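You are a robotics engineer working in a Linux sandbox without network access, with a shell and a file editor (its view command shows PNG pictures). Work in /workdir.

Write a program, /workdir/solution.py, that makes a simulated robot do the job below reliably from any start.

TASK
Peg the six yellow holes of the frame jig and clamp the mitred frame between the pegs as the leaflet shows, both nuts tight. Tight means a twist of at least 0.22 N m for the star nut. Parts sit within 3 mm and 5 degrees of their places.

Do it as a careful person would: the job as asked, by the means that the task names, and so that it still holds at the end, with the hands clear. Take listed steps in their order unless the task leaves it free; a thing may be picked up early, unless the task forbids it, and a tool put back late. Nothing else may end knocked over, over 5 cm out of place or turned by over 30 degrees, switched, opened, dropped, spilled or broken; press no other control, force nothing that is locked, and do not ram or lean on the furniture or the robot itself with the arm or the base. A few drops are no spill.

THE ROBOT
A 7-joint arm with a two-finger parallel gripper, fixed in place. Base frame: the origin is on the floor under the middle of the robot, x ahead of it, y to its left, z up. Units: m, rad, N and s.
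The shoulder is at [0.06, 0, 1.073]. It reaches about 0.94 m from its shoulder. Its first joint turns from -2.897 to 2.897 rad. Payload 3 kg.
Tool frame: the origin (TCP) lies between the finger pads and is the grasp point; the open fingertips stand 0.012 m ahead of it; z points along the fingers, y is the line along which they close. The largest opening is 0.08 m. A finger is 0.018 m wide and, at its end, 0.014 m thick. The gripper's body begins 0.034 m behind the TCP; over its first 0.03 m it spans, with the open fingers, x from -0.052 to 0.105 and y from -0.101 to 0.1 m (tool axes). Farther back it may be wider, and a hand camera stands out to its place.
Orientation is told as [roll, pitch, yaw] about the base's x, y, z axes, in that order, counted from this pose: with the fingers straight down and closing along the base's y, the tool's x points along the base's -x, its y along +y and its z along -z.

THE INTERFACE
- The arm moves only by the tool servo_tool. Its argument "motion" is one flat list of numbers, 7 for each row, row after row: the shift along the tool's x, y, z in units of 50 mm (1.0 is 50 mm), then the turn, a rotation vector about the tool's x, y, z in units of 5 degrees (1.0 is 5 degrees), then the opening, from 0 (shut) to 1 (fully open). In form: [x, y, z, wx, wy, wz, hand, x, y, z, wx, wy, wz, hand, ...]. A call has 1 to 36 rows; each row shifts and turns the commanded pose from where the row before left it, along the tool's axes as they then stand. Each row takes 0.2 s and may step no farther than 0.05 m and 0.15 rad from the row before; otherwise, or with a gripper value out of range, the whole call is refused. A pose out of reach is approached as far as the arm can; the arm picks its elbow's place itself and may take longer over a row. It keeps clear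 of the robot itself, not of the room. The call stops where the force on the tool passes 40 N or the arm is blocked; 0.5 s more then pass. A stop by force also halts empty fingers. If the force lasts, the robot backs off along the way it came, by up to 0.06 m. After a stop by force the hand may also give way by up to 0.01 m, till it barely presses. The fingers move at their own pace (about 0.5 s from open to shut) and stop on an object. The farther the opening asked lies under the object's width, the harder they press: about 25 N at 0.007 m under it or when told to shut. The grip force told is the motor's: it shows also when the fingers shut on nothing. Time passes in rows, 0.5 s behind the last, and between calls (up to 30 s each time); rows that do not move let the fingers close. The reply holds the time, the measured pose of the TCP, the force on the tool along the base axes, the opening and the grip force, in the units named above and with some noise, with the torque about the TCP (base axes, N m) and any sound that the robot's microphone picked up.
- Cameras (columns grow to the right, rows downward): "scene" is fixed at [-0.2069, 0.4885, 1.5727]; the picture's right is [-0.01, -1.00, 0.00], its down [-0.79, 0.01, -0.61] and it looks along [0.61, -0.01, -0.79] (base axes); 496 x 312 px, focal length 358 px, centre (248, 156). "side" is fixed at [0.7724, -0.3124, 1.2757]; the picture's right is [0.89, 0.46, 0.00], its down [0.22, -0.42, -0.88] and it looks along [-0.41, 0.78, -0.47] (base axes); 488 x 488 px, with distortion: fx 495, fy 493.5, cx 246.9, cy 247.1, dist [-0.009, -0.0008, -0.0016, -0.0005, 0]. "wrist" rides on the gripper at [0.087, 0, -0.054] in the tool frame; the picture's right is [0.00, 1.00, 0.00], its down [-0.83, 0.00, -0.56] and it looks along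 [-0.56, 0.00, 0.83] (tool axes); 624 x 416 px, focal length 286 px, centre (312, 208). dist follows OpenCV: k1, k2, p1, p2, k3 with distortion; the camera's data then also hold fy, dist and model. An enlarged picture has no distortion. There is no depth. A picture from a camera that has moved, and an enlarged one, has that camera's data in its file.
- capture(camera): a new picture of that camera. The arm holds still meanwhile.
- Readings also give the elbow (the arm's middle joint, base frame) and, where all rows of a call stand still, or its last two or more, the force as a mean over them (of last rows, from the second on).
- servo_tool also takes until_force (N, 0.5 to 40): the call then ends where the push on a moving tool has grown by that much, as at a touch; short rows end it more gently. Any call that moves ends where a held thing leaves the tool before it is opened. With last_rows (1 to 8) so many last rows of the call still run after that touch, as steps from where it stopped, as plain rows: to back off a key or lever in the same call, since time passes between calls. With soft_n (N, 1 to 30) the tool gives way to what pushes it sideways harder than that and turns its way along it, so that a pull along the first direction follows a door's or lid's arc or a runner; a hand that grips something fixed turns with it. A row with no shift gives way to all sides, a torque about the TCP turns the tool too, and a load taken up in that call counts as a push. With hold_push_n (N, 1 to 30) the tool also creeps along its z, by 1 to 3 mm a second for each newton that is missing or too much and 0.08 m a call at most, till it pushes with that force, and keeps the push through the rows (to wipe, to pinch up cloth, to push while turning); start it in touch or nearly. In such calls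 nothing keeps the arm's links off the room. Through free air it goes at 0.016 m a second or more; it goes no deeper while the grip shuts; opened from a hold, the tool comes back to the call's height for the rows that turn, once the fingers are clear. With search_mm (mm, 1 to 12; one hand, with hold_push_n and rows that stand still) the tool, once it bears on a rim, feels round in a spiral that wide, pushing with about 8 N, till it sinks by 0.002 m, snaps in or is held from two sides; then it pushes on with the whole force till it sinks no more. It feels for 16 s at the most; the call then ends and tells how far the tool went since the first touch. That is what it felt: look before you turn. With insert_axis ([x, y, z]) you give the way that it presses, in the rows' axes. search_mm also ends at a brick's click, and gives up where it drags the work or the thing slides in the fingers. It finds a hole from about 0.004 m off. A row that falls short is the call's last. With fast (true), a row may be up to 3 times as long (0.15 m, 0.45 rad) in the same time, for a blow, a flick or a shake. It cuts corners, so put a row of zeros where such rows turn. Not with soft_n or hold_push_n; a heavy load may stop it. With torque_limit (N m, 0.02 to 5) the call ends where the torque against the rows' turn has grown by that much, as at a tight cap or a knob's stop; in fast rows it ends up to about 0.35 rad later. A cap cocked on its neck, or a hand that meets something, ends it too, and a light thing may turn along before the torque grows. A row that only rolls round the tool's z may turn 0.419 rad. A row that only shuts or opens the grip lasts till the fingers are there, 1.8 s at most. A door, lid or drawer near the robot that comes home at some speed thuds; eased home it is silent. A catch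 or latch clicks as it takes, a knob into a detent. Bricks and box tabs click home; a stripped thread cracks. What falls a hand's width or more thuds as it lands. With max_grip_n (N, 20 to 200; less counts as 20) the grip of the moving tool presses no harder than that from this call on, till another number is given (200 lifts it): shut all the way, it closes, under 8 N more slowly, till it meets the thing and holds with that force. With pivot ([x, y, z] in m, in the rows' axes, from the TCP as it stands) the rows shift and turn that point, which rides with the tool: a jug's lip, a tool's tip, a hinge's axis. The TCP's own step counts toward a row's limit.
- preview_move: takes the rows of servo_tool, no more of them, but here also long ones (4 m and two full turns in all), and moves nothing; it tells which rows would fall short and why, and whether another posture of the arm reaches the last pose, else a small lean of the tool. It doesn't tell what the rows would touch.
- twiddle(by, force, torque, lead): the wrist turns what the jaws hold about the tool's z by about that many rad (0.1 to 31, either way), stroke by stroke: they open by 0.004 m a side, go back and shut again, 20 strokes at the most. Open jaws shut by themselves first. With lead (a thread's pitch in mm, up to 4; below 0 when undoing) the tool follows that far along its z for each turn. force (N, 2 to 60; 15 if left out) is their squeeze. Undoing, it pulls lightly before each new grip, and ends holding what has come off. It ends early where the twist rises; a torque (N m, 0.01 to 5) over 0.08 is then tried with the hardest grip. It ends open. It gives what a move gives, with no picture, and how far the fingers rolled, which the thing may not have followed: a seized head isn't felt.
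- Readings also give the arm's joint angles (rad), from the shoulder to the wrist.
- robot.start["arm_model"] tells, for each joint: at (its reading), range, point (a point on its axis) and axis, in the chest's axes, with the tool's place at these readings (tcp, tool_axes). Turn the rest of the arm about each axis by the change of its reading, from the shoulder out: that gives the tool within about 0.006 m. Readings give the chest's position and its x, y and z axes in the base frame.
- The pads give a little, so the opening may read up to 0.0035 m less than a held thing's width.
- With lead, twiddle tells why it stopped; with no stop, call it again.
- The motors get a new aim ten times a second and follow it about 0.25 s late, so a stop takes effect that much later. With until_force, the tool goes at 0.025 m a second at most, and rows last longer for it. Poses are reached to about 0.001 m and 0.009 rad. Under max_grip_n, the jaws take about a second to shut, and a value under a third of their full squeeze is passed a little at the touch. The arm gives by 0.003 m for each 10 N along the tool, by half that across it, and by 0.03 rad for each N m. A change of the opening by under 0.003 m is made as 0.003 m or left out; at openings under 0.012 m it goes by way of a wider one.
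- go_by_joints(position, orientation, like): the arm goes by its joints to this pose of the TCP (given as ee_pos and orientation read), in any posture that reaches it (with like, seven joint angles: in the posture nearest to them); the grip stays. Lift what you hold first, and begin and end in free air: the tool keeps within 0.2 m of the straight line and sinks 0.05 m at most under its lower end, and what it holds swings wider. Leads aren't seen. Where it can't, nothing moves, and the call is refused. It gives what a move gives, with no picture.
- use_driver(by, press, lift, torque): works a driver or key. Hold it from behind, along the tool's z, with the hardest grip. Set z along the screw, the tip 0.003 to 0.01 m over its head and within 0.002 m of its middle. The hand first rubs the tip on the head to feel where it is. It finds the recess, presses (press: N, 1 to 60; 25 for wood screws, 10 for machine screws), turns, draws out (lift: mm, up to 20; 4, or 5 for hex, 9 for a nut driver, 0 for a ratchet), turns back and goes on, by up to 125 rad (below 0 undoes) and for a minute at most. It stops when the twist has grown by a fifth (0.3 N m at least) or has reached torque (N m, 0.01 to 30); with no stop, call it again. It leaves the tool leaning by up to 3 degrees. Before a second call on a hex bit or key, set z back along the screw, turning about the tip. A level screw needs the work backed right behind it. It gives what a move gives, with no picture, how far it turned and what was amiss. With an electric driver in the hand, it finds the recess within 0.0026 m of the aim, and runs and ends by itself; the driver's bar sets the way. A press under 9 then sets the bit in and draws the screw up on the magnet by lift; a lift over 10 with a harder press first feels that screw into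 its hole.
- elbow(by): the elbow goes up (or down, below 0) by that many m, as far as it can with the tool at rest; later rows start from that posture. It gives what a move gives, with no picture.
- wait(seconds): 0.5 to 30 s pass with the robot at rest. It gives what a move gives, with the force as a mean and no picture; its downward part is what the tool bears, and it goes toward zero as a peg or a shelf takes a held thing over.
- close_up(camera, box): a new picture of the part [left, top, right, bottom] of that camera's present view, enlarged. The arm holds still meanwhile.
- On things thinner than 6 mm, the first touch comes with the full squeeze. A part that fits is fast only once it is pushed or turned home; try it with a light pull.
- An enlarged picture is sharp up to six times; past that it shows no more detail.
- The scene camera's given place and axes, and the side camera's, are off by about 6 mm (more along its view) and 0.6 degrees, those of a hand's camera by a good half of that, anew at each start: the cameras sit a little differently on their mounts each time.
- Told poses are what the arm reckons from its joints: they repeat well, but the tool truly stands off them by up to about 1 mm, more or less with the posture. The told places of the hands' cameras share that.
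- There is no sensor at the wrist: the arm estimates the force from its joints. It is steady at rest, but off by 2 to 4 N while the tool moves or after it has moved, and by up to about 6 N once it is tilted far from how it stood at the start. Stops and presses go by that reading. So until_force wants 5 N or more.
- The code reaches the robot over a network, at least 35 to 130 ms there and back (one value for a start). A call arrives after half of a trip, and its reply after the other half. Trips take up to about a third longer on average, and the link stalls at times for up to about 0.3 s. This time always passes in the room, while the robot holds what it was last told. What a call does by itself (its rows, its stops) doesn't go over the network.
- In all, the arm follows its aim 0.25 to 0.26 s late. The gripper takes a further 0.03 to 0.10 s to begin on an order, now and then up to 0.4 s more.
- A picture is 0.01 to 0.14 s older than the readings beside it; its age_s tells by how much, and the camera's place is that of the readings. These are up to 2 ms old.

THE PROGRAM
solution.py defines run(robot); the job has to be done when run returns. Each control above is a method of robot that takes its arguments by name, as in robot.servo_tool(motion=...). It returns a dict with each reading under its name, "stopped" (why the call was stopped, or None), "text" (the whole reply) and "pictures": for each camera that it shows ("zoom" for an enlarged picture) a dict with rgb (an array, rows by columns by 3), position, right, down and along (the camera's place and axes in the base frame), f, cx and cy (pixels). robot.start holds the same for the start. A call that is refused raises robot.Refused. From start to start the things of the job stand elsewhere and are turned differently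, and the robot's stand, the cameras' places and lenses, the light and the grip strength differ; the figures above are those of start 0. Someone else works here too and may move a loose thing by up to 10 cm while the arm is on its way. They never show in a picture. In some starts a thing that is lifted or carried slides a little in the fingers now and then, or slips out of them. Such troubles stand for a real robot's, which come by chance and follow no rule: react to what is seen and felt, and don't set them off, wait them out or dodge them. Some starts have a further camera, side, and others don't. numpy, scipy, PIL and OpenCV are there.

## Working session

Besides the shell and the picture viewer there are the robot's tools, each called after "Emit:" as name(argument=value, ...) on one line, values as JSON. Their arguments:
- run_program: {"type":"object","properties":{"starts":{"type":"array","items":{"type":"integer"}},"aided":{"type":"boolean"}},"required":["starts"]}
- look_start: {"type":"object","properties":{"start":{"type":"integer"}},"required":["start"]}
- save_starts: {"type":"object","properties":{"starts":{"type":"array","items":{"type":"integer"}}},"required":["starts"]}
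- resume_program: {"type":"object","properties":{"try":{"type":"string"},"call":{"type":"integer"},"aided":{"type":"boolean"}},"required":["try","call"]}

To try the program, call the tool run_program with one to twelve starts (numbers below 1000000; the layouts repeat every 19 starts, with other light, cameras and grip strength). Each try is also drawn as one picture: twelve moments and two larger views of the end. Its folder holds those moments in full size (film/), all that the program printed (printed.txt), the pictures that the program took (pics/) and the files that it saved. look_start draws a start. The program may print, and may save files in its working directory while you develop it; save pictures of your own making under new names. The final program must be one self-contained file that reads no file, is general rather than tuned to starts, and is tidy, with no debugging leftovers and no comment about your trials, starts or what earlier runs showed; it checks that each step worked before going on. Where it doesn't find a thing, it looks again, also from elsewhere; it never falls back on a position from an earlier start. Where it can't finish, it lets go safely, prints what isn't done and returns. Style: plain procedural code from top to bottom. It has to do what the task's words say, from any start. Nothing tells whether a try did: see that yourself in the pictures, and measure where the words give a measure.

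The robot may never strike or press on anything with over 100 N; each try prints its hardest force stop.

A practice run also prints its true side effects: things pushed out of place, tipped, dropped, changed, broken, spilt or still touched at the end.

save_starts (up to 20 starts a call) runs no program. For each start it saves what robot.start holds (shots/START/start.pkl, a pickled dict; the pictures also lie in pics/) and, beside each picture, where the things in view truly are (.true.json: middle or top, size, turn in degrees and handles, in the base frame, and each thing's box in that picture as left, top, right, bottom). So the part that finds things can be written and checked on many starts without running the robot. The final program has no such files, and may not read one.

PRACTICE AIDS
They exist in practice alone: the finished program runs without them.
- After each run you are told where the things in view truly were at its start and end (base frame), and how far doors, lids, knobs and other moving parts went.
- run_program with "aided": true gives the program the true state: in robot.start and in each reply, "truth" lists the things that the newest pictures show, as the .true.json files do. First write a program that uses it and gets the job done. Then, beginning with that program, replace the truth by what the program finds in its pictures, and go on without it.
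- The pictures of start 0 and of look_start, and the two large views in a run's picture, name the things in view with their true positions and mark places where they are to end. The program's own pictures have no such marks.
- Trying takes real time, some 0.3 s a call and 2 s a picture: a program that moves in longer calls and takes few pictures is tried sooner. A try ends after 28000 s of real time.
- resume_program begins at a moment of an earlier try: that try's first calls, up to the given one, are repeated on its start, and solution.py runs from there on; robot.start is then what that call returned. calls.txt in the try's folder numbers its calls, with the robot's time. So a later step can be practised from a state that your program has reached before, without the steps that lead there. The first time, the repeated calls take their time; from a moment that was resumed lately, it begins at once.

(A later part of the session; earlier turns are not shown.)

View /workdir/v.png

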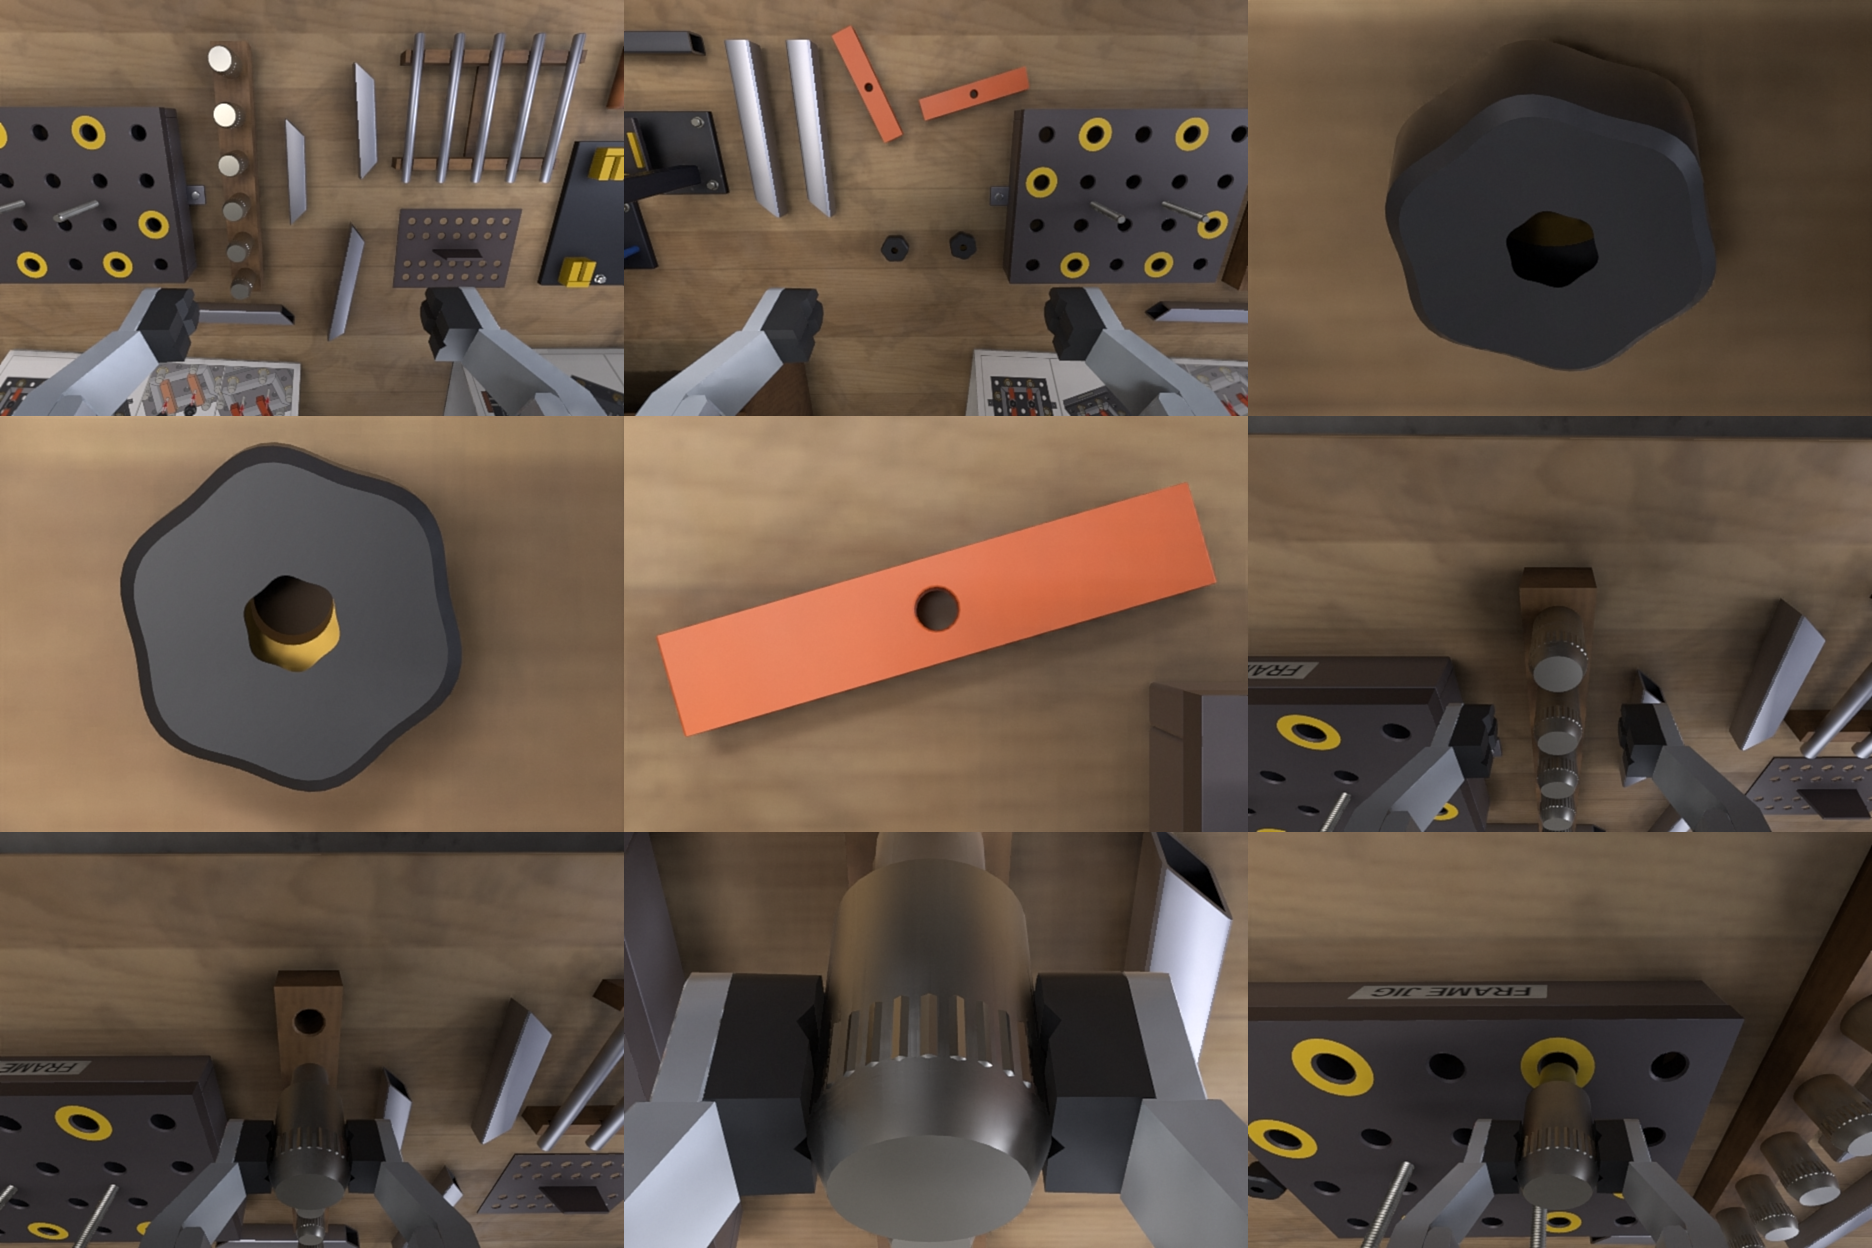

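View /workdir/v2.png

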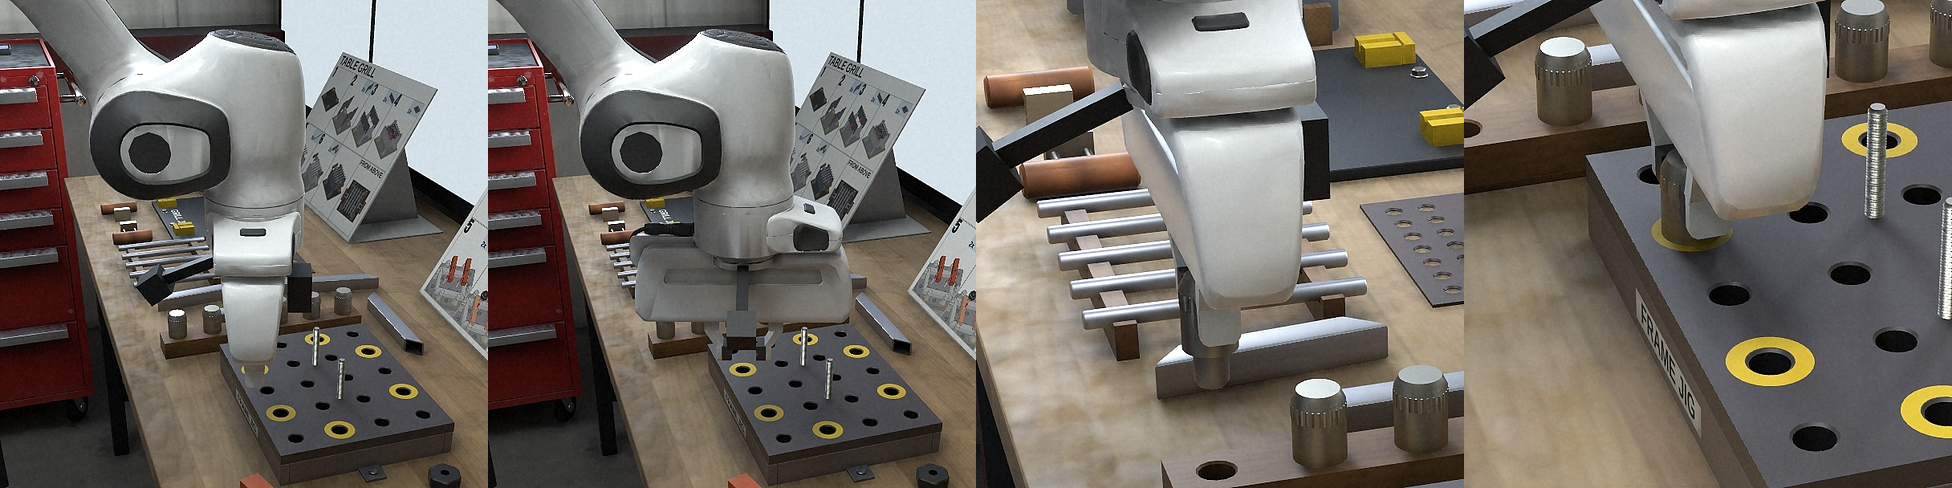

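```bash
cd /workdir; cat > dev/base.py <<'E'
import math
import pickle
import numpy as np
import cv2
from scipy.spatial.transform import Rotation

DOWN = np.diag([-1.0, 1.0, -1.0])
S = {}

def rot(v): return Rotation.from_rotvec(v).as_matrix()
def tool(yaw, pitch=0.0, roll=0.0):
    return rot([0,0,yaw]) @ rot([0,pitch,0]) @ rot([roll,0,0]) @ DOWN
def note(r):
    S['r']=r
    S['p']=np.array(r['ee_pos'],float)
    S['R']=Rotation.from_euler('xyz',r['orientation']).as_matrix()@DOWN
    return r
def go(p,yaw=None,pitch=0.0,hand=None,step=0.045,still=0,**kw):
    if hand is not None: S['hand']=hand
    if yaw is None: yaw=S['a'][0]
    p=np.array(p,float);p0=S['c'];a0=S['a'];a=np.array([yaw,pitch,0.0])
    n=max(1,int(math.ceil(max(np.linalg.norm(p-p0)/step,np.linalg.norm(a-a0)/0.14))))
    rows=[]
    for k in range(n):
        Ra=tool(*(a0+(a-a0)*k/n));Rb=tool(*(a0+(a-a0)*(k+1)/n))
        rows.append(list(Ra.T@(p-p0)/n/0.05)+list(np.degrees(Rotation.from_matrix(Ra.T@Rb).as_rotvec())/5)+[S['hand']])
    rows+=[[0]*6+[S['hand']]]*still
    for k in range(0,len(rows),36):
        r=note(S['robot'].servo_tool(motion=[float(x) for row in rows[k:k+36] for x in row],**kw))
        if r['stopped']: break
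    S['c']=p;S['a']=a
    if r['stopped'] and np.linalg.norm(p-p0)>1e-6:
        d=(p-p0)/np.linalg.norm(p-p0);S['c']=p0+d*((S['p']-p0)@d)
    return r
def show(tag):
    r=S['r']
    e=f" err {np.round((S['p']-S['c'])*1000,1)} {np.round(np.degrees(Rotation.from_matrix(S['R']@tool(*S['a']).T).as_rotvec()),2)}"
    print(tag,'t',r['t'],r['ee_pos'],e,'F',r['contact_force'],'T',r['ft_torque'],'o',r['opening'],r['grip_force'],'q',np.round(r['joint angles'],1).tolist(),(r['stopped'] or '')[:60],[l for l in r['text'].split('\n') if not l.startswith(('t:','ee_pos','orient','contact','ft_','opening','grip_f','joint','elbow','chest','stopped in row'))])
def snap(name,cam='wrist',box=None):
    r=S['robot'].capture(camera=cam) if box is None else S['robot'].close_up(camera=cam,box=box)
    pic=r['pictures'][cam if box is None else 'zoom']
    pickle.dump(dict(pic=pic,p=S['p'],R=S['R'],opening=S['r']['opening'],truth=r.get('truth')),open(name+'.pkl','wb'))
    cv2.imwrite(name+'.png',pic['rgb'][...,::-1])
    return pic
def begin(robot):
    S['robot']=robot; note(robot.start); S['hand']=1.0; S['c']=S['p'].copy(); S['a']=np.array([robot.start['orientation'][2],0,0])
def fit_yaw(yaw,p,period=2*np.pi):
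    az=math.atan2(p[1],p[0]-0.06)+np.radians(45)
    return az+(yaw-az+period/2)%period-period/2
E
cat > dev/e3.py <<'E'
def run(robot):
    begin(robot)
    a=np.radians(-45); Rr=rot([0,0,a]); c=np.array([0.311,0.573,0]); W=lambda x,y,z:c+Rr@np.array([x,y,z])
    J0=np.array([0.46333,0.44892,0]);ja=-0.786;Rj=rot([0,0,ja]);J=lambda x,y,z:J0+Rj@np.array([x,y,z])
    Z=lambda p,z:np.array([p[0],p[1],z])
    print(robot.preview_move(motion=[0,0,0,0,0,0,1])['text'])
    print(robot.preview_move(motion=[-20,0,0,0,0,0,1])['text'])
    holes=[(-.05,-.075),(.05,-.075),(.1,-.025),(-.1,.025),(-.05,.075),(.05,.075)]
    for i,h in enumerate(holes):
        pg=W(0,-0.12+0.048*i,0);yaw=a+np.pi/2
        go(Z(pg,0.87),yaw,hand=0.55)
        go(Z(pg,0.789),step=0.025);show('at')
        go(S['c'],hand=0.0)
        go(Z(pg,0.88),step=0.03);show('up')
        go(J(*h,0.88));go(J(*h,0.828));show('hover');snap(f'peg{i}')
        go(J(*h,0.80),until_force=8,step=0.005);show('in')
        go(S['c'],hand=0.5);go(Z(S['c'],0.87))
    T=robot.start['truth']
    tubes=[t for t in T if 'tube' in t['name']]
    slots=[(0,-.052,0),(0,.052,np.pi),(-.077,0,-np.pi/2),(.077,0,np.pi/2)]
    for i,(t,s) in enumerate(zip(tubes,slots)):
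        p=np.array(t['centre']);ty=np.radians(t['yaw']);yaw=fit_yaw(ty,p,np.pi)
        go(Z(p,0.87),yaw,hand=0.55);snap(f'tube{i}a')
        go(Z(p,0.80));snap(f'tube{i}b')
        go(Z(p,0.759),step=0.02,until_force=10);show('at')
        go(S['c'],hand=0.0);show('shut');snap(f'tube{i}c')
        go(Z(p,0.87),step=0.03);show('up');snap(f'tube{i}d')
        q=J(s[0],s[1],0.87);y2=fit_yaw(yaw-ty+ja+s[2],q)
        go(q,y2);go(Z(q,0.838));show('hover');snap(f'tube{i}e')
        go(Z(q,0.822),until_force=8,step=0.005);show('mid');snap(f'tube{i}f')
        go(Z(q,0.796),until_force=8,step=0.005);show('in');snap(f'tube{i}g')
        go(S['c'],hand=0.33);go(Z(S['c'],0.87));snap(f'tube{i}h')
        snap(f'tube{i}s','side',[200,220,350,340])
E
cat dev/base.py dev/e3.py > solution.py
```

```text
(no output)
```

Emit:
run_program(starts=[0], aided=true)

```text
start 0: the program ran to its end; ended at 157 s after 142 calls; force stops 0; side effects: none; picture: runs/006_start0/film.png
truly, at the start (base frame, m): locating peg middle [0.226, 0.488, 0.772], turned -45.0 degrees; locating peg middle [0.26, 0.522, 0.772], turned -45.0 degrees; locating peg middle [0.294, 0.556, 0.772], turned -45.0 degrees; locating peg middle [0.328, 0.59, 0.772], turned -45.0 degrees; locating peg middle [0.362, 0.624, 0.772], turned -45.0 degrees; locating peg middle [0.396, 0.658, 0.772], turned -45.0 degrees; long mitred tube middle [0.461, 0.684, 0.75], turned 133.0 degrees; long mitred tube middle [0.321, 0.763, 0.75], turned 36.0 degrees; short mitred tube middle [0.259, 0.613, 0.75], turned 46.0 degrees; short mitred tube middle [0.165, 0.628, 0.75], turned 51.0 degrees; clamp bridge middle [0.504, 0.244, 0.748], turned -119.0 degrees; clamp bridge middle [0.577, 0.161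, 0.748], turned -21.0 degrees; star nut middle [0.633, 0.364, 0.751], turned -34.0 degrees; star nut middle [0.695, 0.306, 0.751], turned -74.0 degrees
truly, at the end (base frame, m): locating peg middle [0.375, 0.431, 0.788], turned -45.0 degrees; locating peg middle [0.446, 0.36, 0.788], turned -45.0 degrees; locating peg middle [0.516, 0.361, 0.788], turned -45.0 degrees; locating peg middle [0.41, 0.537, 0.788], turned -45.0 degrees; locating peg middle [0.481, 0.537, 0.788], turned -45.0 degrees; locating peg middle [0.552, 0.467, 0.788], turned -45.0 degrees; long mitred tube middle [0.426, 0.412, 0.79], turned -45.0 degrees; long mitred tube middle [0.321, 0.763, 0.75], turned 36.0 degrees; short mitred tube middle [0.259, 0.613, 0.75], turned 46.0 degrees; short mitred tube middle [0.165, 0.628, 0.75], turned 51.0 degrees; clamp bridge middle [0.504, 0.244, 0.748], turned -119.0 degrees; clamp bridge middle [0.577, 0.161, 0.748], turned -21.0 degrees; star nut middle [0.633, 0.364, 0.751], turned -34.0 degrees; star nut middle [0.695, 0.306, 0.751], turned -74.0 degrees; pointed upright middle [0.659, 0.15, 0.752], turned -45.0 degrees; leaflet middle [0.672, 0.722, 0.873], turned -49.0 degrees
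 110.0 [0.499, 0.4833, 0.8622]  err [-1.1 -2.4 40.2] [0.24 0.   0.14] F [0.8, 0.6, -0.2] T [-0.29, 0.28, 0.01] o 0.0 19.1 q [0.6, 0.6, 0.3, 1.8, -0.2, 0.8, -1.4]  []
in t 111.9 [0.4997, 0.4834, 0.8368]  err [-0.4 -2.3 40.8] [ 0.24 -0.    0.02] F [2.7, 0.8, -0.4] T [-0.14, 0.52, 0.05] o 0.0 19.1 q [0.6, 0.6, 0.3, 1.8, -0.2, 0.7, -1.4]  []
at t 121.0 [0.2583, 0.6112, 0.7992]  err [-0.7 -1.8 40.2] [ 0.21 -0.2   0.07] F [0.0, -0.5, 0.5] T [-0.08, 0.14, -0.17] o 0.0441 0.1 q [1.1, 0.7, 0.1, 1.8, -0.1, 0.6, 0.5]  []
shut t 122.5 [0.2583, 0.6112, 0.7992]  err [-0.7 -1.8 40.2] [ 0.21 -0.2   0.07] F [0.1, -0.5, 0.5] T [-0.08, 0.15, -0.14] o 0.0 18.0 q [1.1, 0.7, 0.1, 1.8, -0.1, 0.6, 0.5]  ['mean force: [0.09, -0.48, 0.44]']
up t 124.0 [0.2577, 0.6097, 0.91]  err [-1.3 -3.3 40. ] [ 0.29 -0.28  0.12] F [0.9, 0.5, -2.0] T [-0.06, 0.23, 0.09] o 0.0 18.2 q [1.1, 0.5, 0.1, 1.9, -0.1, 0.8, 0.5]  []
hover t 130.2 [0.407, 0.5012, 0.8781]  err [-1.9 -2.2 40.1] [ 0.36 -0.2  -0.07] F [0.2, -0.1, 0.0] T [-0.15, 0.24, -0.08] o 0.0 17.7 q [0.4, 0.5, 0.6, 2.0, -0.4, 0.7, -2.7]  []
mid t 131.7 [0.4074, 0.5005, 0.8622]  err [-1.5 -2.9 40.2] [ 0.36 -0.2  -0.07] F [0.4, -1.0, -0.7] T [0.2, 0.17, 0.0] o 0.0 17.8 q [0.4, 0.5, 0.5, 2.0, -0.4, 0.7, -2.7]  []
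in t 133.7 [0.4079, 0.5003, 0.8361]  err [-1.  -3.1 40.1] [ 0.32 -0.16 -0.07] F [-1.1, 0.7, 0.5] T [-0.02, -0.18, 0.02] o 0.0 17.9 q [0.5, 0.6, 0.5, 2.0, -0.5, 0.7, -2.7]  []
at t 144.8 [0.1635, 0.6251, 0.7987]  err [-1.5 -2.9 39.7] [ 0.06 -0.2  -0.01] F [1.0, -0.7, 0.3] T [-0.01, 0.17, 0.16] o 0.0441 0.0 q [1.3, 0.7, 0.2, 1.9, -0.2, 0.6, 0.6]  []
shut t 145.8 [0.164, 0.625, 0.7991]  err [-1.  -3.  40.1] [ 0.06 -0.2  -0.01] F [1.0, -1.1, 1.2] T [0.14, 0.32, -0.03] o 0.0 20.2 q [1.3, 0.7, 0.2, 1.9, -0.2, 0.6, 0.6]  ['mean force: [0.92, -0.87, 0.89]']
up t 147.3 [0.1646, 0.6253, 0.9097]  err [-0.4 -2.7 39.7] [ 0.06 -0.2  -0.01] F [0.6, 0.3, -0.8] T [0.01, 0.25, -0.04] o 0.0 19.7 q [1.2, 0.5, 0.2, 1.9, -0.1, 0.8, 0.6]  []
hover t 150.8 [0.5168, 0.3914, 0.8784]  err [-0.9 -3.  40.4] [ 0.16 -0.24  0.13] F [-0.3, 0.8, 0.7] T [0.01, 0.05, 0.03] o 0.0 19.4 q [0.7, 0.4, -0.0, 2.0, 0.0, 0.7, -0.1]  []
mid t 152.4 [0.5169, 0.3917, 0.8624]  err [-0.8 -2.7 40.4] [ 0.16 -0.24  0.13] F [1.1, -0.8, -1.0] T [0.03, 0.16, 0.0] o 0.0 19.7 q [0.7, 0.4, -0.0, 2.0, 0.0, 0.7, -0.1]  []
in t 154.3 [0.5165, 0.3916, 0.8361]  err [-1.2 -2.8 40.1] [ 0.16 -0.24  0.13] F [-0.1, -0.3, -0.5] T [-0.2, 0.09, 0.11] o 0.0 19.4 q [0.7, 0.5, -0.0, 2.0, 0.0, 0.6, -0.1]  []
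```

```bash
cd /workdir/runs/006_start0; cut -c1-330 printed.txt | sed 's/ T \[[^]]*\]//' | grep -v -e '^up' | head -32; sed -n 75,92p calls.txt
```

```text
every row is in reach
would fall short: row 1 (row 1: the arm is stretched; short by 0.599 m and 0.0 rad; no clear posture reaches the last pose from here)
at t 3.8 [0.2258, 0.4876, 0.7896]  err [-0.3 -0.5  0.6] [0.04 0.2  0.09] F [-0.7, 0.1, 0.2] o 0.0441 0.1 q [1.1, 0.4, 0.2, 2.3, -0.2, 0.4, 0.6]  []
hover t 8.7 [0.3749, 0.431, 0.8277]  err [-0.  -0.3 -0.3] [ 0.16 -0.16 -0.08] F [-0.1, -0.1, -0.8] o 0.0246 25.3 q [0.8, 0.4, 0.1, 2.3, -0.1, 0.5, 0.2]  []
in t 10.8 [0.3747, 0.4312, 0.8045]  err [-0.2 -0.1  0. ] [ 0.12 -0.12 -0.19] F [-0.5, -0.7, 1.6] o 0.0246 25.3 q [0.8, 0.4, 0.1, 2.3, -0.1, 0.4, 0.2] stopped in row 6: the force on the tool changed by as much a []
at t 15.6 [0.2599, 0.5219, 0.7888]  err [-0.2 -0.2 -0.2] [ 0.08 -0.08 -0.19] F [-0.2, 0.3, 0.3] o 0.0437 0.0 q [1.0, 0.5, 0.1, 2.2, -0.2, 0.5, 0.5]  []
hover t 20.8 [0.446, 0.3602, 0.8282]  err [ 0.4 -0.3  0.2] [ 0.2  -0.12 -0.08] F [0.7, 0.7, -0.6] o 0.0246 24.9 q [0.7, 0.4, 0.0, 2.3, -0.0, 0.5, -0.0]  []
in t 23.0 [0.4455, 0.3604, 0.805]  err [-0.1 -0.1  0. ] [ 0.16 -0.16 -0.19] F [0.1, -0.1, 0.6] o 0.0246 24.5 q [0.7, 0.4, 0.0, 2.3, -0.0, 0.4, 0.0] stopped in row 6: the force on the tool changed by as much a []
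at t 28.2 [0.2937, 0.556, 0.7897]  err [-0.3 -0.   0.7] [-0.   -0.16 -0.14] F [0.9, -0.5, -0.7] o 0.0437 0.2 q [1.0, 0.6, 0.1, 2.0, -0.2, 0.5, 0.5]  []
hover t 33.8 [0.5166, 0.3605, 0.8278]  err [ 0.3  0.  -0.2] [-0.   -0.16 -0.14] F [0.9, 0.4, -1.6] o 0.0246 24.9 q [0.6, 0.5, 0.0, 2.1, -0.0, 0.6, -0.1]  []
in t 35.9 [0.516, 0.3605, 0.8053]  err [-0.3  0.   0. ] [-0.08 -0.08 -0.14] F [-1.2, 0.2, 0.7] o 0.0246 24.9 q [0.6, 0.5, 0.0, 2.1, -0.0, 0.5, -0.1] stopped in row 6: the force on the tool changed by as much a []
at t 41.3 [0.328, 0.5901, 0.7892]  err [0.  0.1 0.2] [-0.   -0.16 -0.14] F [-0.2, 0.2, 0.6] o 0.0437 0.0 q [1.0, 0.7, 0.1, 1.8, -0.2, 0.6, 0.5]  []
hover t 45.9 [0.4105, 0.5372, 0.8282]  err [ 0.1 -0.1  0.2] [ 0.08 -0.24 -0.14] F [1.1, 0.4, -1.3] o 0.0246 24.6 q [0.9, 0.6, 0.1, 1.9, -0.1, 0.7, 0.3]  []
in t 48.0 [0.4101, 0.5374, 0.8051]  err [-0.3  0.1  0. ] [-0.   -0.16 -0.14] F [0.5, -1.5, 1.0] o 0.0246 24.9 q [0.9, 0.7, 0.1, 1.8, -0.1, 0.6, 0.3] stopped in row 6: the force on the tool changed by as much a []
at t 52.6 [0.3614, 0.6236, 0.7886]  err [-0.5 -0.3 -0.4] [ 0.08 -0.08 -0.14] F [-0.3, -0.1, -1.3] o 0.0437 0.1 q [1.0, 0.8, 0.1, 1.6, -0.1, 0.7, 0.4]  []
hover t 57.4 [0.4816, 0.5374, 0.828]  err [0.5 0.1 0. ] [ 0.12 -0.12 -0.14] F [-0.8, 0.2, -3.1] o 0.0246 24.7 q [0.8, 0.7, 0.1, 1.7, -0.1, 0.8, 0.2]  []
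in t 59.0 [0.4809, 0.5373, 0.8196]  err [-0.2  0.   0. ] [ 0.04 -0.04 -0.14] F [0.6, -1.3, -1.1] o 0.0246 25.1 q [0.8, 0.7, 0.1, 1.7, -0.1, 0.7, 0.2] stopped in row 4: the force on the tool changed by as much a []
at t 63.8 [0.3955, 0.6577, 0.7894]  err [-0.4 -0.2  0.4] [ 0.08 -0.08 -0.08] F [0.7, -0.1, -0.3] o 0.0437 0.0 q [1.0, 1.0, 0.1, 1.3, -0.1, 0.9, 0.4]  []
hover t 69.1 [0.5516, 0.4662, 0.8278]  err [-0.1 -0.3 -0.2] [-0.08 -0.08 -0.08] F [0.3, 0.2, -1.9] o 0.0246 25.1 q [0.7, 0.7, 0.1, 1.7, -0.1, 0.8, 0.0]  []
in t 71.3 [0.5516, 0.4667, 0.8057]  err [-0.1  0.2  0. ] [-0.16  0.   -0.08] F [-0.5, -0.5, 0.8] o 0.0246 25.3 q [0.7, 0.8, 0.1, 1.7, -0.1, 0.7, 0.0] stopped in row 6: the force on the tool changed by as much a []
at t 80.0 [0.4611, 0.6842, 0.7587]  err [ 0.1  0.2 -0.3] [-0.17 -0.16 -0.3 ] F [0.9, 0.2, 1.7] o 0.0437 0.1 q [0.9, 1.4, 0.4, 0.7, -0.4, 1.1, -1.2]  []
shut t 81.0 [0.4607, 0.6842, 0.7582]  err [-0.3  0.2 -0.8] [-0.25 -0.07  0.1 ] F [1.1, 0.0, 1.8] o 0.0197 24.6 q [0.9, 1.4, 0.4, 0.7, -0.4, 1.1, -1.2]  ['mean force: [1.06, -0.08, 1.98]']
hover t 89.2 [0.4262, 0.4117, 0.8376]  err [-0.3 -0.5 -0.4] [-0.2  -0.12  0.23] F [0.4, -0.8, -2.8] o 0.0197 25.3 q [1.0, 0.4, -0.1, 2.2, 0.1, 0.5, 1.6]  []
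mid t 90.7 [0.426, 0.4122, 0.821]  err [-0.5  0.  -1. ] [-0.2  -0.12  0.23] F [0.7, -0.2, -1.2] o 0.0197 25.3 q [1.0, 0.4, -0.1, 2.2, 0.1, 0.5, 1.6]  []
in t 92.6 [0.4261, 0.4124, 0.7983]  err [-0.4  0.2  2.3] [0.   0.   0.23] F [-0.2, -1.5, 3.3] o 0.0197 25.0 q [1.0, 0.5, -0.1, 2.2, 0.1, 0.5, 1.6]  []
at t 101.2 [0.3197, 0.7606, 0.7998]  err [-1.3 -2.4 40.8] [ 0.01 -0.21 -0.08] F [1.1, 0.6, -0.3] o 0.0437 0.0 q [1.2, 1.4, 0.1, 0.6, -0.1, 1.2, 0.6]  ['out of reach, approached as far as the arm can: row 1 (row 1: the arm is stretched; short by 0.014 m and 0.0 rad)']
shut t 102.7 [0.3197, 0.7606, 0.7998]  err [-1.3 -2.4 40.8] [ 0.01 -0.21 -0.08] F [1.1, 0.5, -0.3] o 0.0 19.2 q [1.2, 1.4, 0.1, 0.6, -0.1, 1.2, 0.6]  ['mean force: [1.11, 0.6, -0.39]']
hover t 108.4 [0.4991, 0.4835, 0.8781]  err [-1.  -2.2 40.1] [0.24 0.   0.14] F [0.9, -0.6, -0.8] o 0.0 19.1 q [0.6, 0.6, 0.3, 1.8, -0.2, 0.8, -1.4]  []
mid t 110.0 [0.499, 0.4833, 0.8622]  err [-1.1 -2.4 40.2] [0.24 0.   0.14] F [0.8, 0.6, -0.2] o 0.0 19.1 q [0.6, 0.6, 0.3, 1.8, -0.2, 0.8, -1.4]  []
in t 111.9 [0.4997, 0.4834, 0.8368]  err [-0.4 -2.3 40.8] [ 0.24 -0.    0.02] F [2.7, 0.8, -0.4] o 0.0 19.1 q [0.6, 0.6, 0.3, 1.8, -0.2, 0.7, -1.4]  []
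at t 121.0 [0.2583, 0.6112, 0.7992]  err [-0.7 -1.8 40.2] [ 0.21 -0.2   0.07] F [0.0, -0.5, 0.5] o 0.0441 0.1 q [1.1, 0.7, 0.1, 1.8, -0.1, 0.6, 0.5]  []
shut t 122.5 [0.2583, 0.6112, 0.7992]  err [-0.7 -1.8 40.2] [ 0.21 -0.2   0.07] F [0.1, -0.5, 0.5] o 0.0 18.0 q [1.1, 0.7, 0.1, 1.8, -0.1, 0.6, 0.5]  ['mean force: [0.09, -0.48, 0.44]']
75 90.7 s servo_tool
76 90.8 s capture
77 92.6 s servo_tool
78 92.7 s capture
79 94.5 s servo_tool
80 95.5 s servo_tool
81 95.6 s capture
82 95.8 s close_up
83 98.8 s servo_tool
84 98.9 s capture
85 100.3 s servo_tool
86 100.4 s capture
87 101.2 s servo_tool
88 102.7 s servo_tool
89 102.8 s capture
90 104.3 s servo_tool
91 104.4 s capture
92 107.6 s servo_tool
```

```bash
cd /workdir; cat > dev/e4.py <<'E'
def run(robot):
    begin(robot)
    J0=np.array([0.46333,0.44892,0]);ja=-0.786;Rj=rot([0,0,ja]);J=lambda x,y,z:J0+Rj@np.array([x,y,z])
    Z=lambda p,z:np.array([p[0],p[1],z])
    S['c']=J(0,-.052,0.87);S['c'][2]=S['p'][2];S['a'][0]=ja;S['hand']=0.33
    tubes=[((0.321,0.763),36,0.3),((0.259,0.613),46,0),((0.165,0.628),51,0)]
    slots=[(0,.052,np.pi),(-.077,0,-np.pi/2),(.077,0,np.pi/2)]
    for i,((p,ty,pt),s) in enumerate(zip(tubes,slots),1):
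        ty=np.radians(ty);yaw=fit_yaw(ty,p,np.pi);pt=-pt
        go(Z(p,0.87),yaw,pt,hand=0.55);snap(f'tube{i}a');show('over')
        go(Z(p,0.80),pitch=pt);snap(f'tube{i}b')
        go(Z(p,0.759),pitch=pt,step=0.02,until_force=10);show('at')
        go(S['c'],pitch=pt,hand=0.0);show('shut');snap(f'tube{i}c')
        go(Z(p,0.87),pitch=pt,step=0.03);show('up');snap(f'tube{i}d')
        q=J(s[0],s[1],0.87);y2=fit_yaw(yaw-ty+ja+s[2],q)
        go(q,y2,pt);go(Z(q,0.838),pitch=pt);show('hover');snap(f'tube{i}e')
        go(Z(q,0.822),pitch=pt,until_force=8,step=0.005);show('mid');snap(f'tube{i}f')
        go(Z(q,0.796),pitch=pt,until_force=8,step=0.005);show('in');snap(f'tube{i}g')
        if S['p'][2]>0.803:
            r=note(robot.servo_tool(motion=[0,0,0,0,0,0,0]*3,hold_push_n=10,search_mm=3));show('search');S['c']=S['p'].copy()
        go(S['c'],pitch=pt,hand=0.33);go(Z(S['c'],0.87),pitch=pt);snap(f'tube{i}h')
        snap(f'tube{i}s','side',[200,220,350,340])
    for i,((p,ty),sx) in enumerate(zip([((0.504,0.244),-119),((0.577,0.161),-21)],(-.04,.04))):
        ty=np.radians(ty+90);yaw=fit_yaw(ty,p,np.pi)
        if i==0: yaw=fit_yaw(ty+np.pi,p)
        go(Z(p,0.88),yaw,hand=0.55);snap(f'br{i}a');show('over')
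        go(Z(p,0.80));snap(f'br{i}b')
        go(Z(p,0.755),step=0.02,until_force=10);show('at')
        go(S['c'],hand=0.0,max_grip_n=60);show('shut');snap(f'br{i}c')
        go(Z(p,0.88),step=0.03);show('up');snap(f'br{i}d')
        q=J(sx,0,0.88);y2=ja+np.pi/2
        go(q,y2);go(Z(q,0.852));show('hover');snap(f'br{i}e')
        go(Z(q,0.812),until_force=8,step=0.005);show('in');snap(f'br{i}g')
        if S['p'][2]>0.82:
            r=note(robot.servo_tool(motion=[0,0,0,0,0,0,0]*3,hold_push_n=10,search_mm=3));show('search');S['c']=S['p'].copy()
        go(S['c'],hand=0.4,max_grip_n=200);go(Z(S['c'],0.88));snap(f'br{i}h')
        snap(f'br{i}s','side',[200,220,350,340])
    for i,((p,ty),sx) in enumerate(zip([((0.633,0.364),-34)],(-.04,.04))):
        yaw=fit_yaw(np.radians(ty),p,np.pi/3)-np.pi/3
        go(Z(p,0.88),yaw,hand=0.7);snap(f'nut{i}a');show('over')
        go(Z(p,0.80));snap(f'nut{i}b')
        go(Z(p,0.758),step=0.02,until_force=10);show('at')
        go(S['c'],hand=0.0);show('shut');snap(f'nut{i}c')
        go(Z(p,0.88),step=0.03);show('up');snap(f'nut{i}d')
        q=J(sx,0,0.88);y2=ja+np.pi/2
        go(q,y2);go(Z(q,0.855));show('hover');snap(f'nut{i}e')
        snap(f'nut{i}s','side',[235,210,315,290])
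        go(Z(q,0.83),until_force=6,step=0.003);show('in');snap(f'nut{i}g')
        snap(f'nut{i}t','side',[235,210,315,290])
        for k in range(4):
            r=note(robot.twiddle(by=31,lead=1.25,torque=0.3));show('tw')
            snap(f'nut{i}u{k}','side',[235,210,315,290])
E
cat dev/base.py dev/e4.py > solution.py
```

```text
(no output)
```

Emit:
resume_program(try="runs/006_start0", call=80, aided=true)

```text
start 0: the program ran to its end; ended at 386 s after 122 calls; force stops 0; side effects: none; picture: runs/007_start0/film.png
truly, at the start (base frame, m): locating peg middle [0.226, 0.488, 0.772], turned -45.0 degrees; locating peg middle [0.26, 0.522, 0.772], turned -45.0 degrees; locating peg middle [0.294, 0.556, 0.772], turned -45.0 degrees; locating peg middle [0.328, 0.59, 0.772], turned -45.0 degrees; locating peg middle [0.362, 0.624, 0.772], turned -45.0 degrees; locating peg middle [0.396, 0.658, 0.772], turned -45.0 degrees; long mitred tube middle [0.461, 0.684, 0.75], turned 133.0 degrees; long mitred tube middle [0.321, 0.763, 0.75], turned 36.0 degrees; short mitred tube middle [0.259, 0.613, 0.75], turned 46.0 degrees; short mitred tube middle [0.165, 0.628, 0.75], turned 51.0 degrees; clamp bridge middle [0.504, 0.244, 0.748], turned -119.0 degrees; clamp bridge middle [0.577, 0.161, 0.748], turned -21.0 degrees; star nut middle [0.633, 0.364, 0.751], turned -34.0 degrees; star nut middle [0.695, 0.306, 0.751], turned -74.0 degrees
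truly, at the end (base frame, m): locating peg middle [0.375, 0.431, 0.788], turned -45.0 degrees; locating peg middle [0.446, 0.36, 0.788], turned -45.0 degrees; locating peg middle [0.516, 0.36, 0.788], turned -45.0 degrees; locating peg middle [0.41, 0.538, 0.788], turned -45.0 degrees; locating peg middle [0.481, 0.538, 0.788], turned -45.0 degrees; locating peg middle [0.552, 0.467, 0.788], turned -45.0 degrees; long mitred tube middle [0.426, 0.412, 0.79], turned -45.0 degrees; long mitred tube middle [0.501, 0.485, 0.79], turned 135.0 degrees; short mitred tube middle [0.409, 0.505, 0.79], turned -137.0 degrees; short mitred tube middle [0.514, 0.388, 0.802], turned 38.0 degrees; clamp bridge middle [0.434, 0.478, 0.808], turned 135.0 degrees; clamp bridge middle [0.492, 0.421, 0.808], turned -47.0 degrees; star nut middle [0.435, 0.477, 0.827], turned -50.0 degrees; star nut middle [0.695, 0.306, 0.751], turned -74.0 degrees; leaflet middle [0.672, 0.722, 0.873], turned -49.0 degrees; grill rod middle [0.124, 0.654, 0.76], turned 45.0 degrees
1] [ 2.51 -2.44 -2.05] F [-4.4, -3.5, -0.7] T [-0.17, -0.02, 0.07] o 0.0218 24.5 q [0.5, 0.6, 0.3, 2.1, -0.3, 0.5, 0.2]  []
over t 204.5 [0.6289, 0.3568, 0.891]  err [-4.1 -7.2 11. ] [ 2.65 -2.56 -1.9 ] F [0.7, 0.4, -1.1] T [-0.19, 0.12, 0.17] o 0.0559 0.0 q [0.3, 0.6, 0.2, 1.8, -0.2, 0.8, 0.2]  []
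at t 208.1 [0.6334, 0.3623, 0.7686]  err [ 0.4 -1.7 10.6] [ 2.62 -2.76 -1.84] F [0.4, 0.3, -0.7] T [0.08, 0.1, 0.04] o 0.0559 0.0 q [0.4, 0.8, 0.2, 1.7, -0.2, 0.6, 0.3]  []
shut t 209.6 [0.6336, 0.3621, 0.7692]  err [ 0.6 -1.9 11.2] [ 2.62 -2.76 -1.84] F [0.0, -0.5, -1.2] T [0.12, 0.15, 0.01] o 0.0325 24.8 q [0.4, 0.8, 0.2, 1.7, -0.2, 0.6, 0.3]  ['mean force: [0.02, -0.41, -1.04]']
up t 211.3 [0.6278, 0.3565, 0.8902]  err [-5.2 -7.5 10.2] [ 2.47 -2.71 -1.84] F [1.3, 0.3, -2.2] T [-0.02, 0.3, 0.02] o 0.0325 25.0 q [0.3, 0.6, 0.2, 1.8, -0.2, 0.7, 0.2]  []
hover t 214.0 [0.4353, 0.4781, 0.8623]  err [0.2 0.9 7.3] [ 2.72 -2.63 -1.65] F [1.4, 0.1, 0.0] T [-0.15, 0.24, -0.16] o 0.0325 24.8 q [0.6, 0.5, 0.3, 2.0, -0.3, 0.6, 0.3]  []
in t 215.9 [0.4348, 0.4774, 0.8527]  err [-0.3  0.2  0. ] [ 2.72 -2.55 -1.7 ] F [0.0, 0.0, 0.9] T [0.02, 0.08, 0.14] o 0.0325 25.2 q [0.6, 0.5, 0.3, 2.0, -0.3, 0.6, 0.3] stopped in row 5: the force on the tool changed by as much a []
tw t 279.4 [0.4344, 0.477, 0.8508]  err [-0.7 -0.2 -1.9] [   4.26    2.29 -133.15] F [0.3, 0.1, -0.4] T [-0.22, 0.06, -0.14] o 0.0498 0.0 q [1.5, 0.6, -0.6, 2.0, 0.6, 0.6, 2.1]  ['mean force: [0.75, 0.32, -0.74]', 'fingers rolled: 17.977', 'strokes: 7']
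tw t 339.2 [0.4343, 0.4766, 0.8481]  err [-0.8 -0.6 -4.6] [   4.48    1.72 -123.58] F [1.6, -0.7, 0.1] T [-0.2, 0.31, 0.05] o 0.0487 0.1 q [1.3, 0.5, -0.3, 2.1, 0.3, 0.6, 2.1]  ['mean force: [1.23, -0.67, -0.01]', 'fingers rolled: 15.533', 'strokes: 6']
tw t 374.1 [0.4344, 0.4769, 0.8469]  err [-0.7 -0.3 -5.8] [ 3.06 -2.87 10.03] F [1.1, -1.5, -1.3] T [0.1, 0.35, -0.05] o 0.0487 0.0 q [0.7, 0.5, 0.2, 2.1, -0.1, 0.5, 0.0] the twist at the wrist rose to the torque asked for ['mean force: [1.1, -1.5, -1.25]', 'fingers rolled: 4.538', 'strokes: 4', 'stopped: the twist at the wrist rose to the torque asked for']
tw t 385.7 [0.4344, 0.477, 0.8469]  err [-0.7 -0.2 -5.8] [ 3.06 -2.86  6.99] F [1.1, -0.6, 0.0] T [0.08, 0.14, -0.06] o 0.0489 0.1 q [0.8, 0.5, 0.1, 2.1, -0.1, 0.5, 0.1] the twist at the wrist rose to the torque asked for ['mean force: [1.12, -0.7, -0.03]', 'fingers rolled: 0.017', 'strokes: 2', 'stopped: the twist at the wrist rose to the torque asked for']
```

```bash
cd /workdir/runs/007_start0; cut -c1-430 printed.txt | sed 's/ T \[[^]]*\]//;s/ q \[[^]]*\]//' | grep -v -e '^up' -e '^over' -e '^tw' | head -33; python3 -c "
from PIL import Image
import numpy as np
L=lambda n:np.array(Image.open(n+'.png').convert('RGB'))
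Image.fromarray(np.vstack([np.hstack([L('tube1b'),L('tube1e'),L('tube1h')]),np.hstack([L('tube2e'),L('tube2g'),L('tube2h')]),np.hstack([L('tube3e'),L('tube3g'),L('tube3h')])])).save('/workdir/v.png')
Image.fromarray(np.hstack([L('tube3s'),L('nut0s'),L('nut0t'),L('nut0u3')])).save('/workdir/v2.png')"
```

```text
at t 102.0 [0.3204, 0.7635, 0.7586]  err [-0.6  0.5 -0.4] [-0.16  0.03 -0.17] F [2.2, 0.0, 0.0] o 0.0437 0.0  []
shut t 103.0 [0.3205, 0.7633, 0.7586]  err [-0.5  0.3 -0.4] [-0.16  0.03 -0.05] F [2.4, 0.3, -0.3] o 0.0197 24.9  ['mean force: [2.32, -0.11, -0.05]']
hover t 108.7 [0.4993, 0.4858, 0.8378]  err [-0.8  0.1 -0.2] [ 0.09  0.24 -0.23] F [1.5, 0.9, -3.1] o 0.0197 24.9  []
mid t 110.2 [0.4995, 0.4861, 0.8217]  err [-0.6  0.4 -0.3] [ 0.01  0.32 -0.31] F [1.9, -0.3, -2.2] o 0.0197 24.9  []
in t 112.5 [0.5006, 0.4859, 0.7985]  err [0.5 0.2 0. ] [ 0.    0.16 -0.34] F [1.9, 0.7, 0.2] o 0.0197 24.8 stopped in row 6: the force on the tool changed by as much a []
at t 121.7 [0.2591, 0.6134, 0.759]  err [0.1 0.4 0. ] [ 0.08  0.08 -0.11] F [1.0, 0.6, -0.1] o 0.0439 0.0  []
shut t 122.7 [0.2591, 0.6133, 0.7589]  err [ 0.1  0.3 -0.1] [ 0.08  0.08 -0.11] F [0.9, 0.3, -0.1] o 0.0195 25.0  ['mean force: [1.1, 0.38, -0.06]']
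hover t 130.6 [0.4088, 0.5034, 0.8379]  err [-0.1  0.  -0.1] [ 0.08 -0.08 -0.18] F [0.4, -0.8, -2.1] o 0.0195 25.1  []
mid t 132.1 [0.4092, 0.503, 0.8219]  err [ 0.3 -0.4 -0.1] [ 0.    0.   -0.24] F [1.4, 0.4, -2.5] o 0.0195 24.9  []
in t 133.9 [0.4089, 0.5036, 0.8102]  err [-0.   0.2  0. ] [ 0.08  0.08 -0.24] F [-0.1, 0.4, 0.7] o 0.0197 25.1 stopped in row 5: the force on the tool changed by as much a []
search t 139.7 [0.4089, 0.5056, 0.7984]  err [ -0.    2.2 -11.8] [ 2.29 -4.35 -0.53] F [-0.3, -0.4, 2.4] o 0.0197 24.7 stopped in row 3: it sank and bears again, or is held from t ['mean force: [-0.25, 0.16, 6.36]', 'the tool went since the first touch: [-0.0001, 0.0019, -0.0118]']
at t 150.8 [0.1681, 0.6327, 0.7541]  err [3.1 4.7 0. ] [ 2.5  -4.1  -0.36] F [-1.1, -1.1, 0.0] o 0.0437 0.0 stopped in row 3: the force on the tool changed by as much a []
shut t 152.3 [0.1688, 0.6318, 0.7538]  err [ 3.8  3.8 -0.3] [ 2.34 -4.12 -0.36] F [-0.5, -0.2, -0.6] o 0.0197 25.1  ['mean force: [-0.54, -0.49, -0.45]']
hover t 157.6 [0.5127, 0.3914, 0.8541]  err [-5.  -3.  16.1] [ 2.41 -4.39 -0.62] F [1.9, 1.0, -0.8] o 0.0197 25.3  []
mid t 159.2 [0.5137, 0.3921, 0.8383]  err [-4.  -2.3 16.3] [ 2.41 -4.39 -0.62] F [-0.1, 0.5, -0.2] o 0.0197 24.9  []
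in t 161.1 [0.5161, 0.3932, 0.8137]  err [-1.6 -1.2 17.7] [ 2.33 -4.31 -0.62] F [2.9, 0.5, 2.3] o 0.0197 25.0  []
search t 164.2 [0.5175, 0.3923, 0.8073]  err [-0.2 -2.1 11.3] [ 2.51 -2.43 -1.88] F [1.6, 0.2, 0.5] o 0.0197 24.8 stopped in row 3: it sank and bears again, or is held from t ['mean force: [1.96, 0.12, 5.8]', 'the tool went since the first touch: [0.0014, -0.0009, -0.0055]']
at t 173.8 [0.5016, 0.2466, 0.7546]  err [-2.4  2.6  0. ] [ 2.63 -2.44 -1.95] F [1.1, 0.0, 0.8] o 0.0439 0.0 stopped in row 3: the force on the tool changed by as much a []
shut t 175.3 [0.5015, 0.2466, 0.7547]  err [-2.5  2.6  0.1] [ 2.57 -2.54 -1.95] F [0.9, 0.1, 0.0] o 0.0218 25.1  ['mean force: [1.06, 0.1, 0.18]']
hover t 181.6 [0.4355, 0.4785, 0.8603]  err [0.4 1.3 8.3] [ 2.63 -2.72 -1.76] F [0.6, -0.1, -2.3] o 0.0218 24.8  []
in t 184.0 [0.4367, 0.4792, 0.8194]  err [1.6 2.  7.4] [ 2.51 -2.59 -1.76] F [-1.1, -2.7, -1.7] o 0.0218 25.3  []
at t 192.3 [0.5717, 0.1616, 0.7543]  err [-5.3  0.6 -0.7] [ 2.53 -2.62 -1.72] F [2.0, 1.7, -0.2] o 0.0439 0.0  []
shut t 193.3 [0.5717, 0.1615, 0.7547]  err [-5.3  0.5 -0.3] [ 2.53 -2.62 -1.72] F [2.1, 1.5, 0.2] o 0.0218 24.7  ['mean force: [2.02, 1.52, 0.04]']
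hover t 197.9 [0.4904, 0.4196, 0.8599]  err [-1.2 -1.   7.9] [ 2.8  -2.71 -1.59] F [0.8, -0.9, -0.3] o 0.0218 25.0  []
in t 200.3 [0.4904, 0.4199, 0.8191]  err [-1.2 -0.7  7.1] [ 2.51 -2.44 -2.05] F [-4.4, -3.5, -0.7] o 0.0218 24.5  []
at t 208.1 [0.6334, 0.3623, 0.7686]  err [ 0.4 -1.7 10.6] [ 2.62 -2.76 -1.84] F [0.4, 0.3, -0.7] o 0.0559 0.0  []
shut t 209.6 [0.6336, 0.3621, 0.7692]  err [ 0.6 -1.9 11.2] [ 2.62 -2.76 -1.84] F [0.0, -0.5, -1.2] o 0.0325 24.8  ['mean force: [0.02, -0.41, -1.04]']
hover t 214.0 [0.4353, 0.4781, 0.8623]  err [0.2 0.9 7.3] [ 2.72 -2.63 -1.65] F [1.4, 0.1, 0.0] o 0.0325 24.8  []
in t 215.9 [0.4348, 0.4774, 0.8527]  err [-0.3  0.2  0. ] [ 2.72 -2.55 -1.7 ] F [0.0, 0.0, 0.9] o 0.0325 25.2 stopped in row 5: the force on the tool changed by as much a []
```

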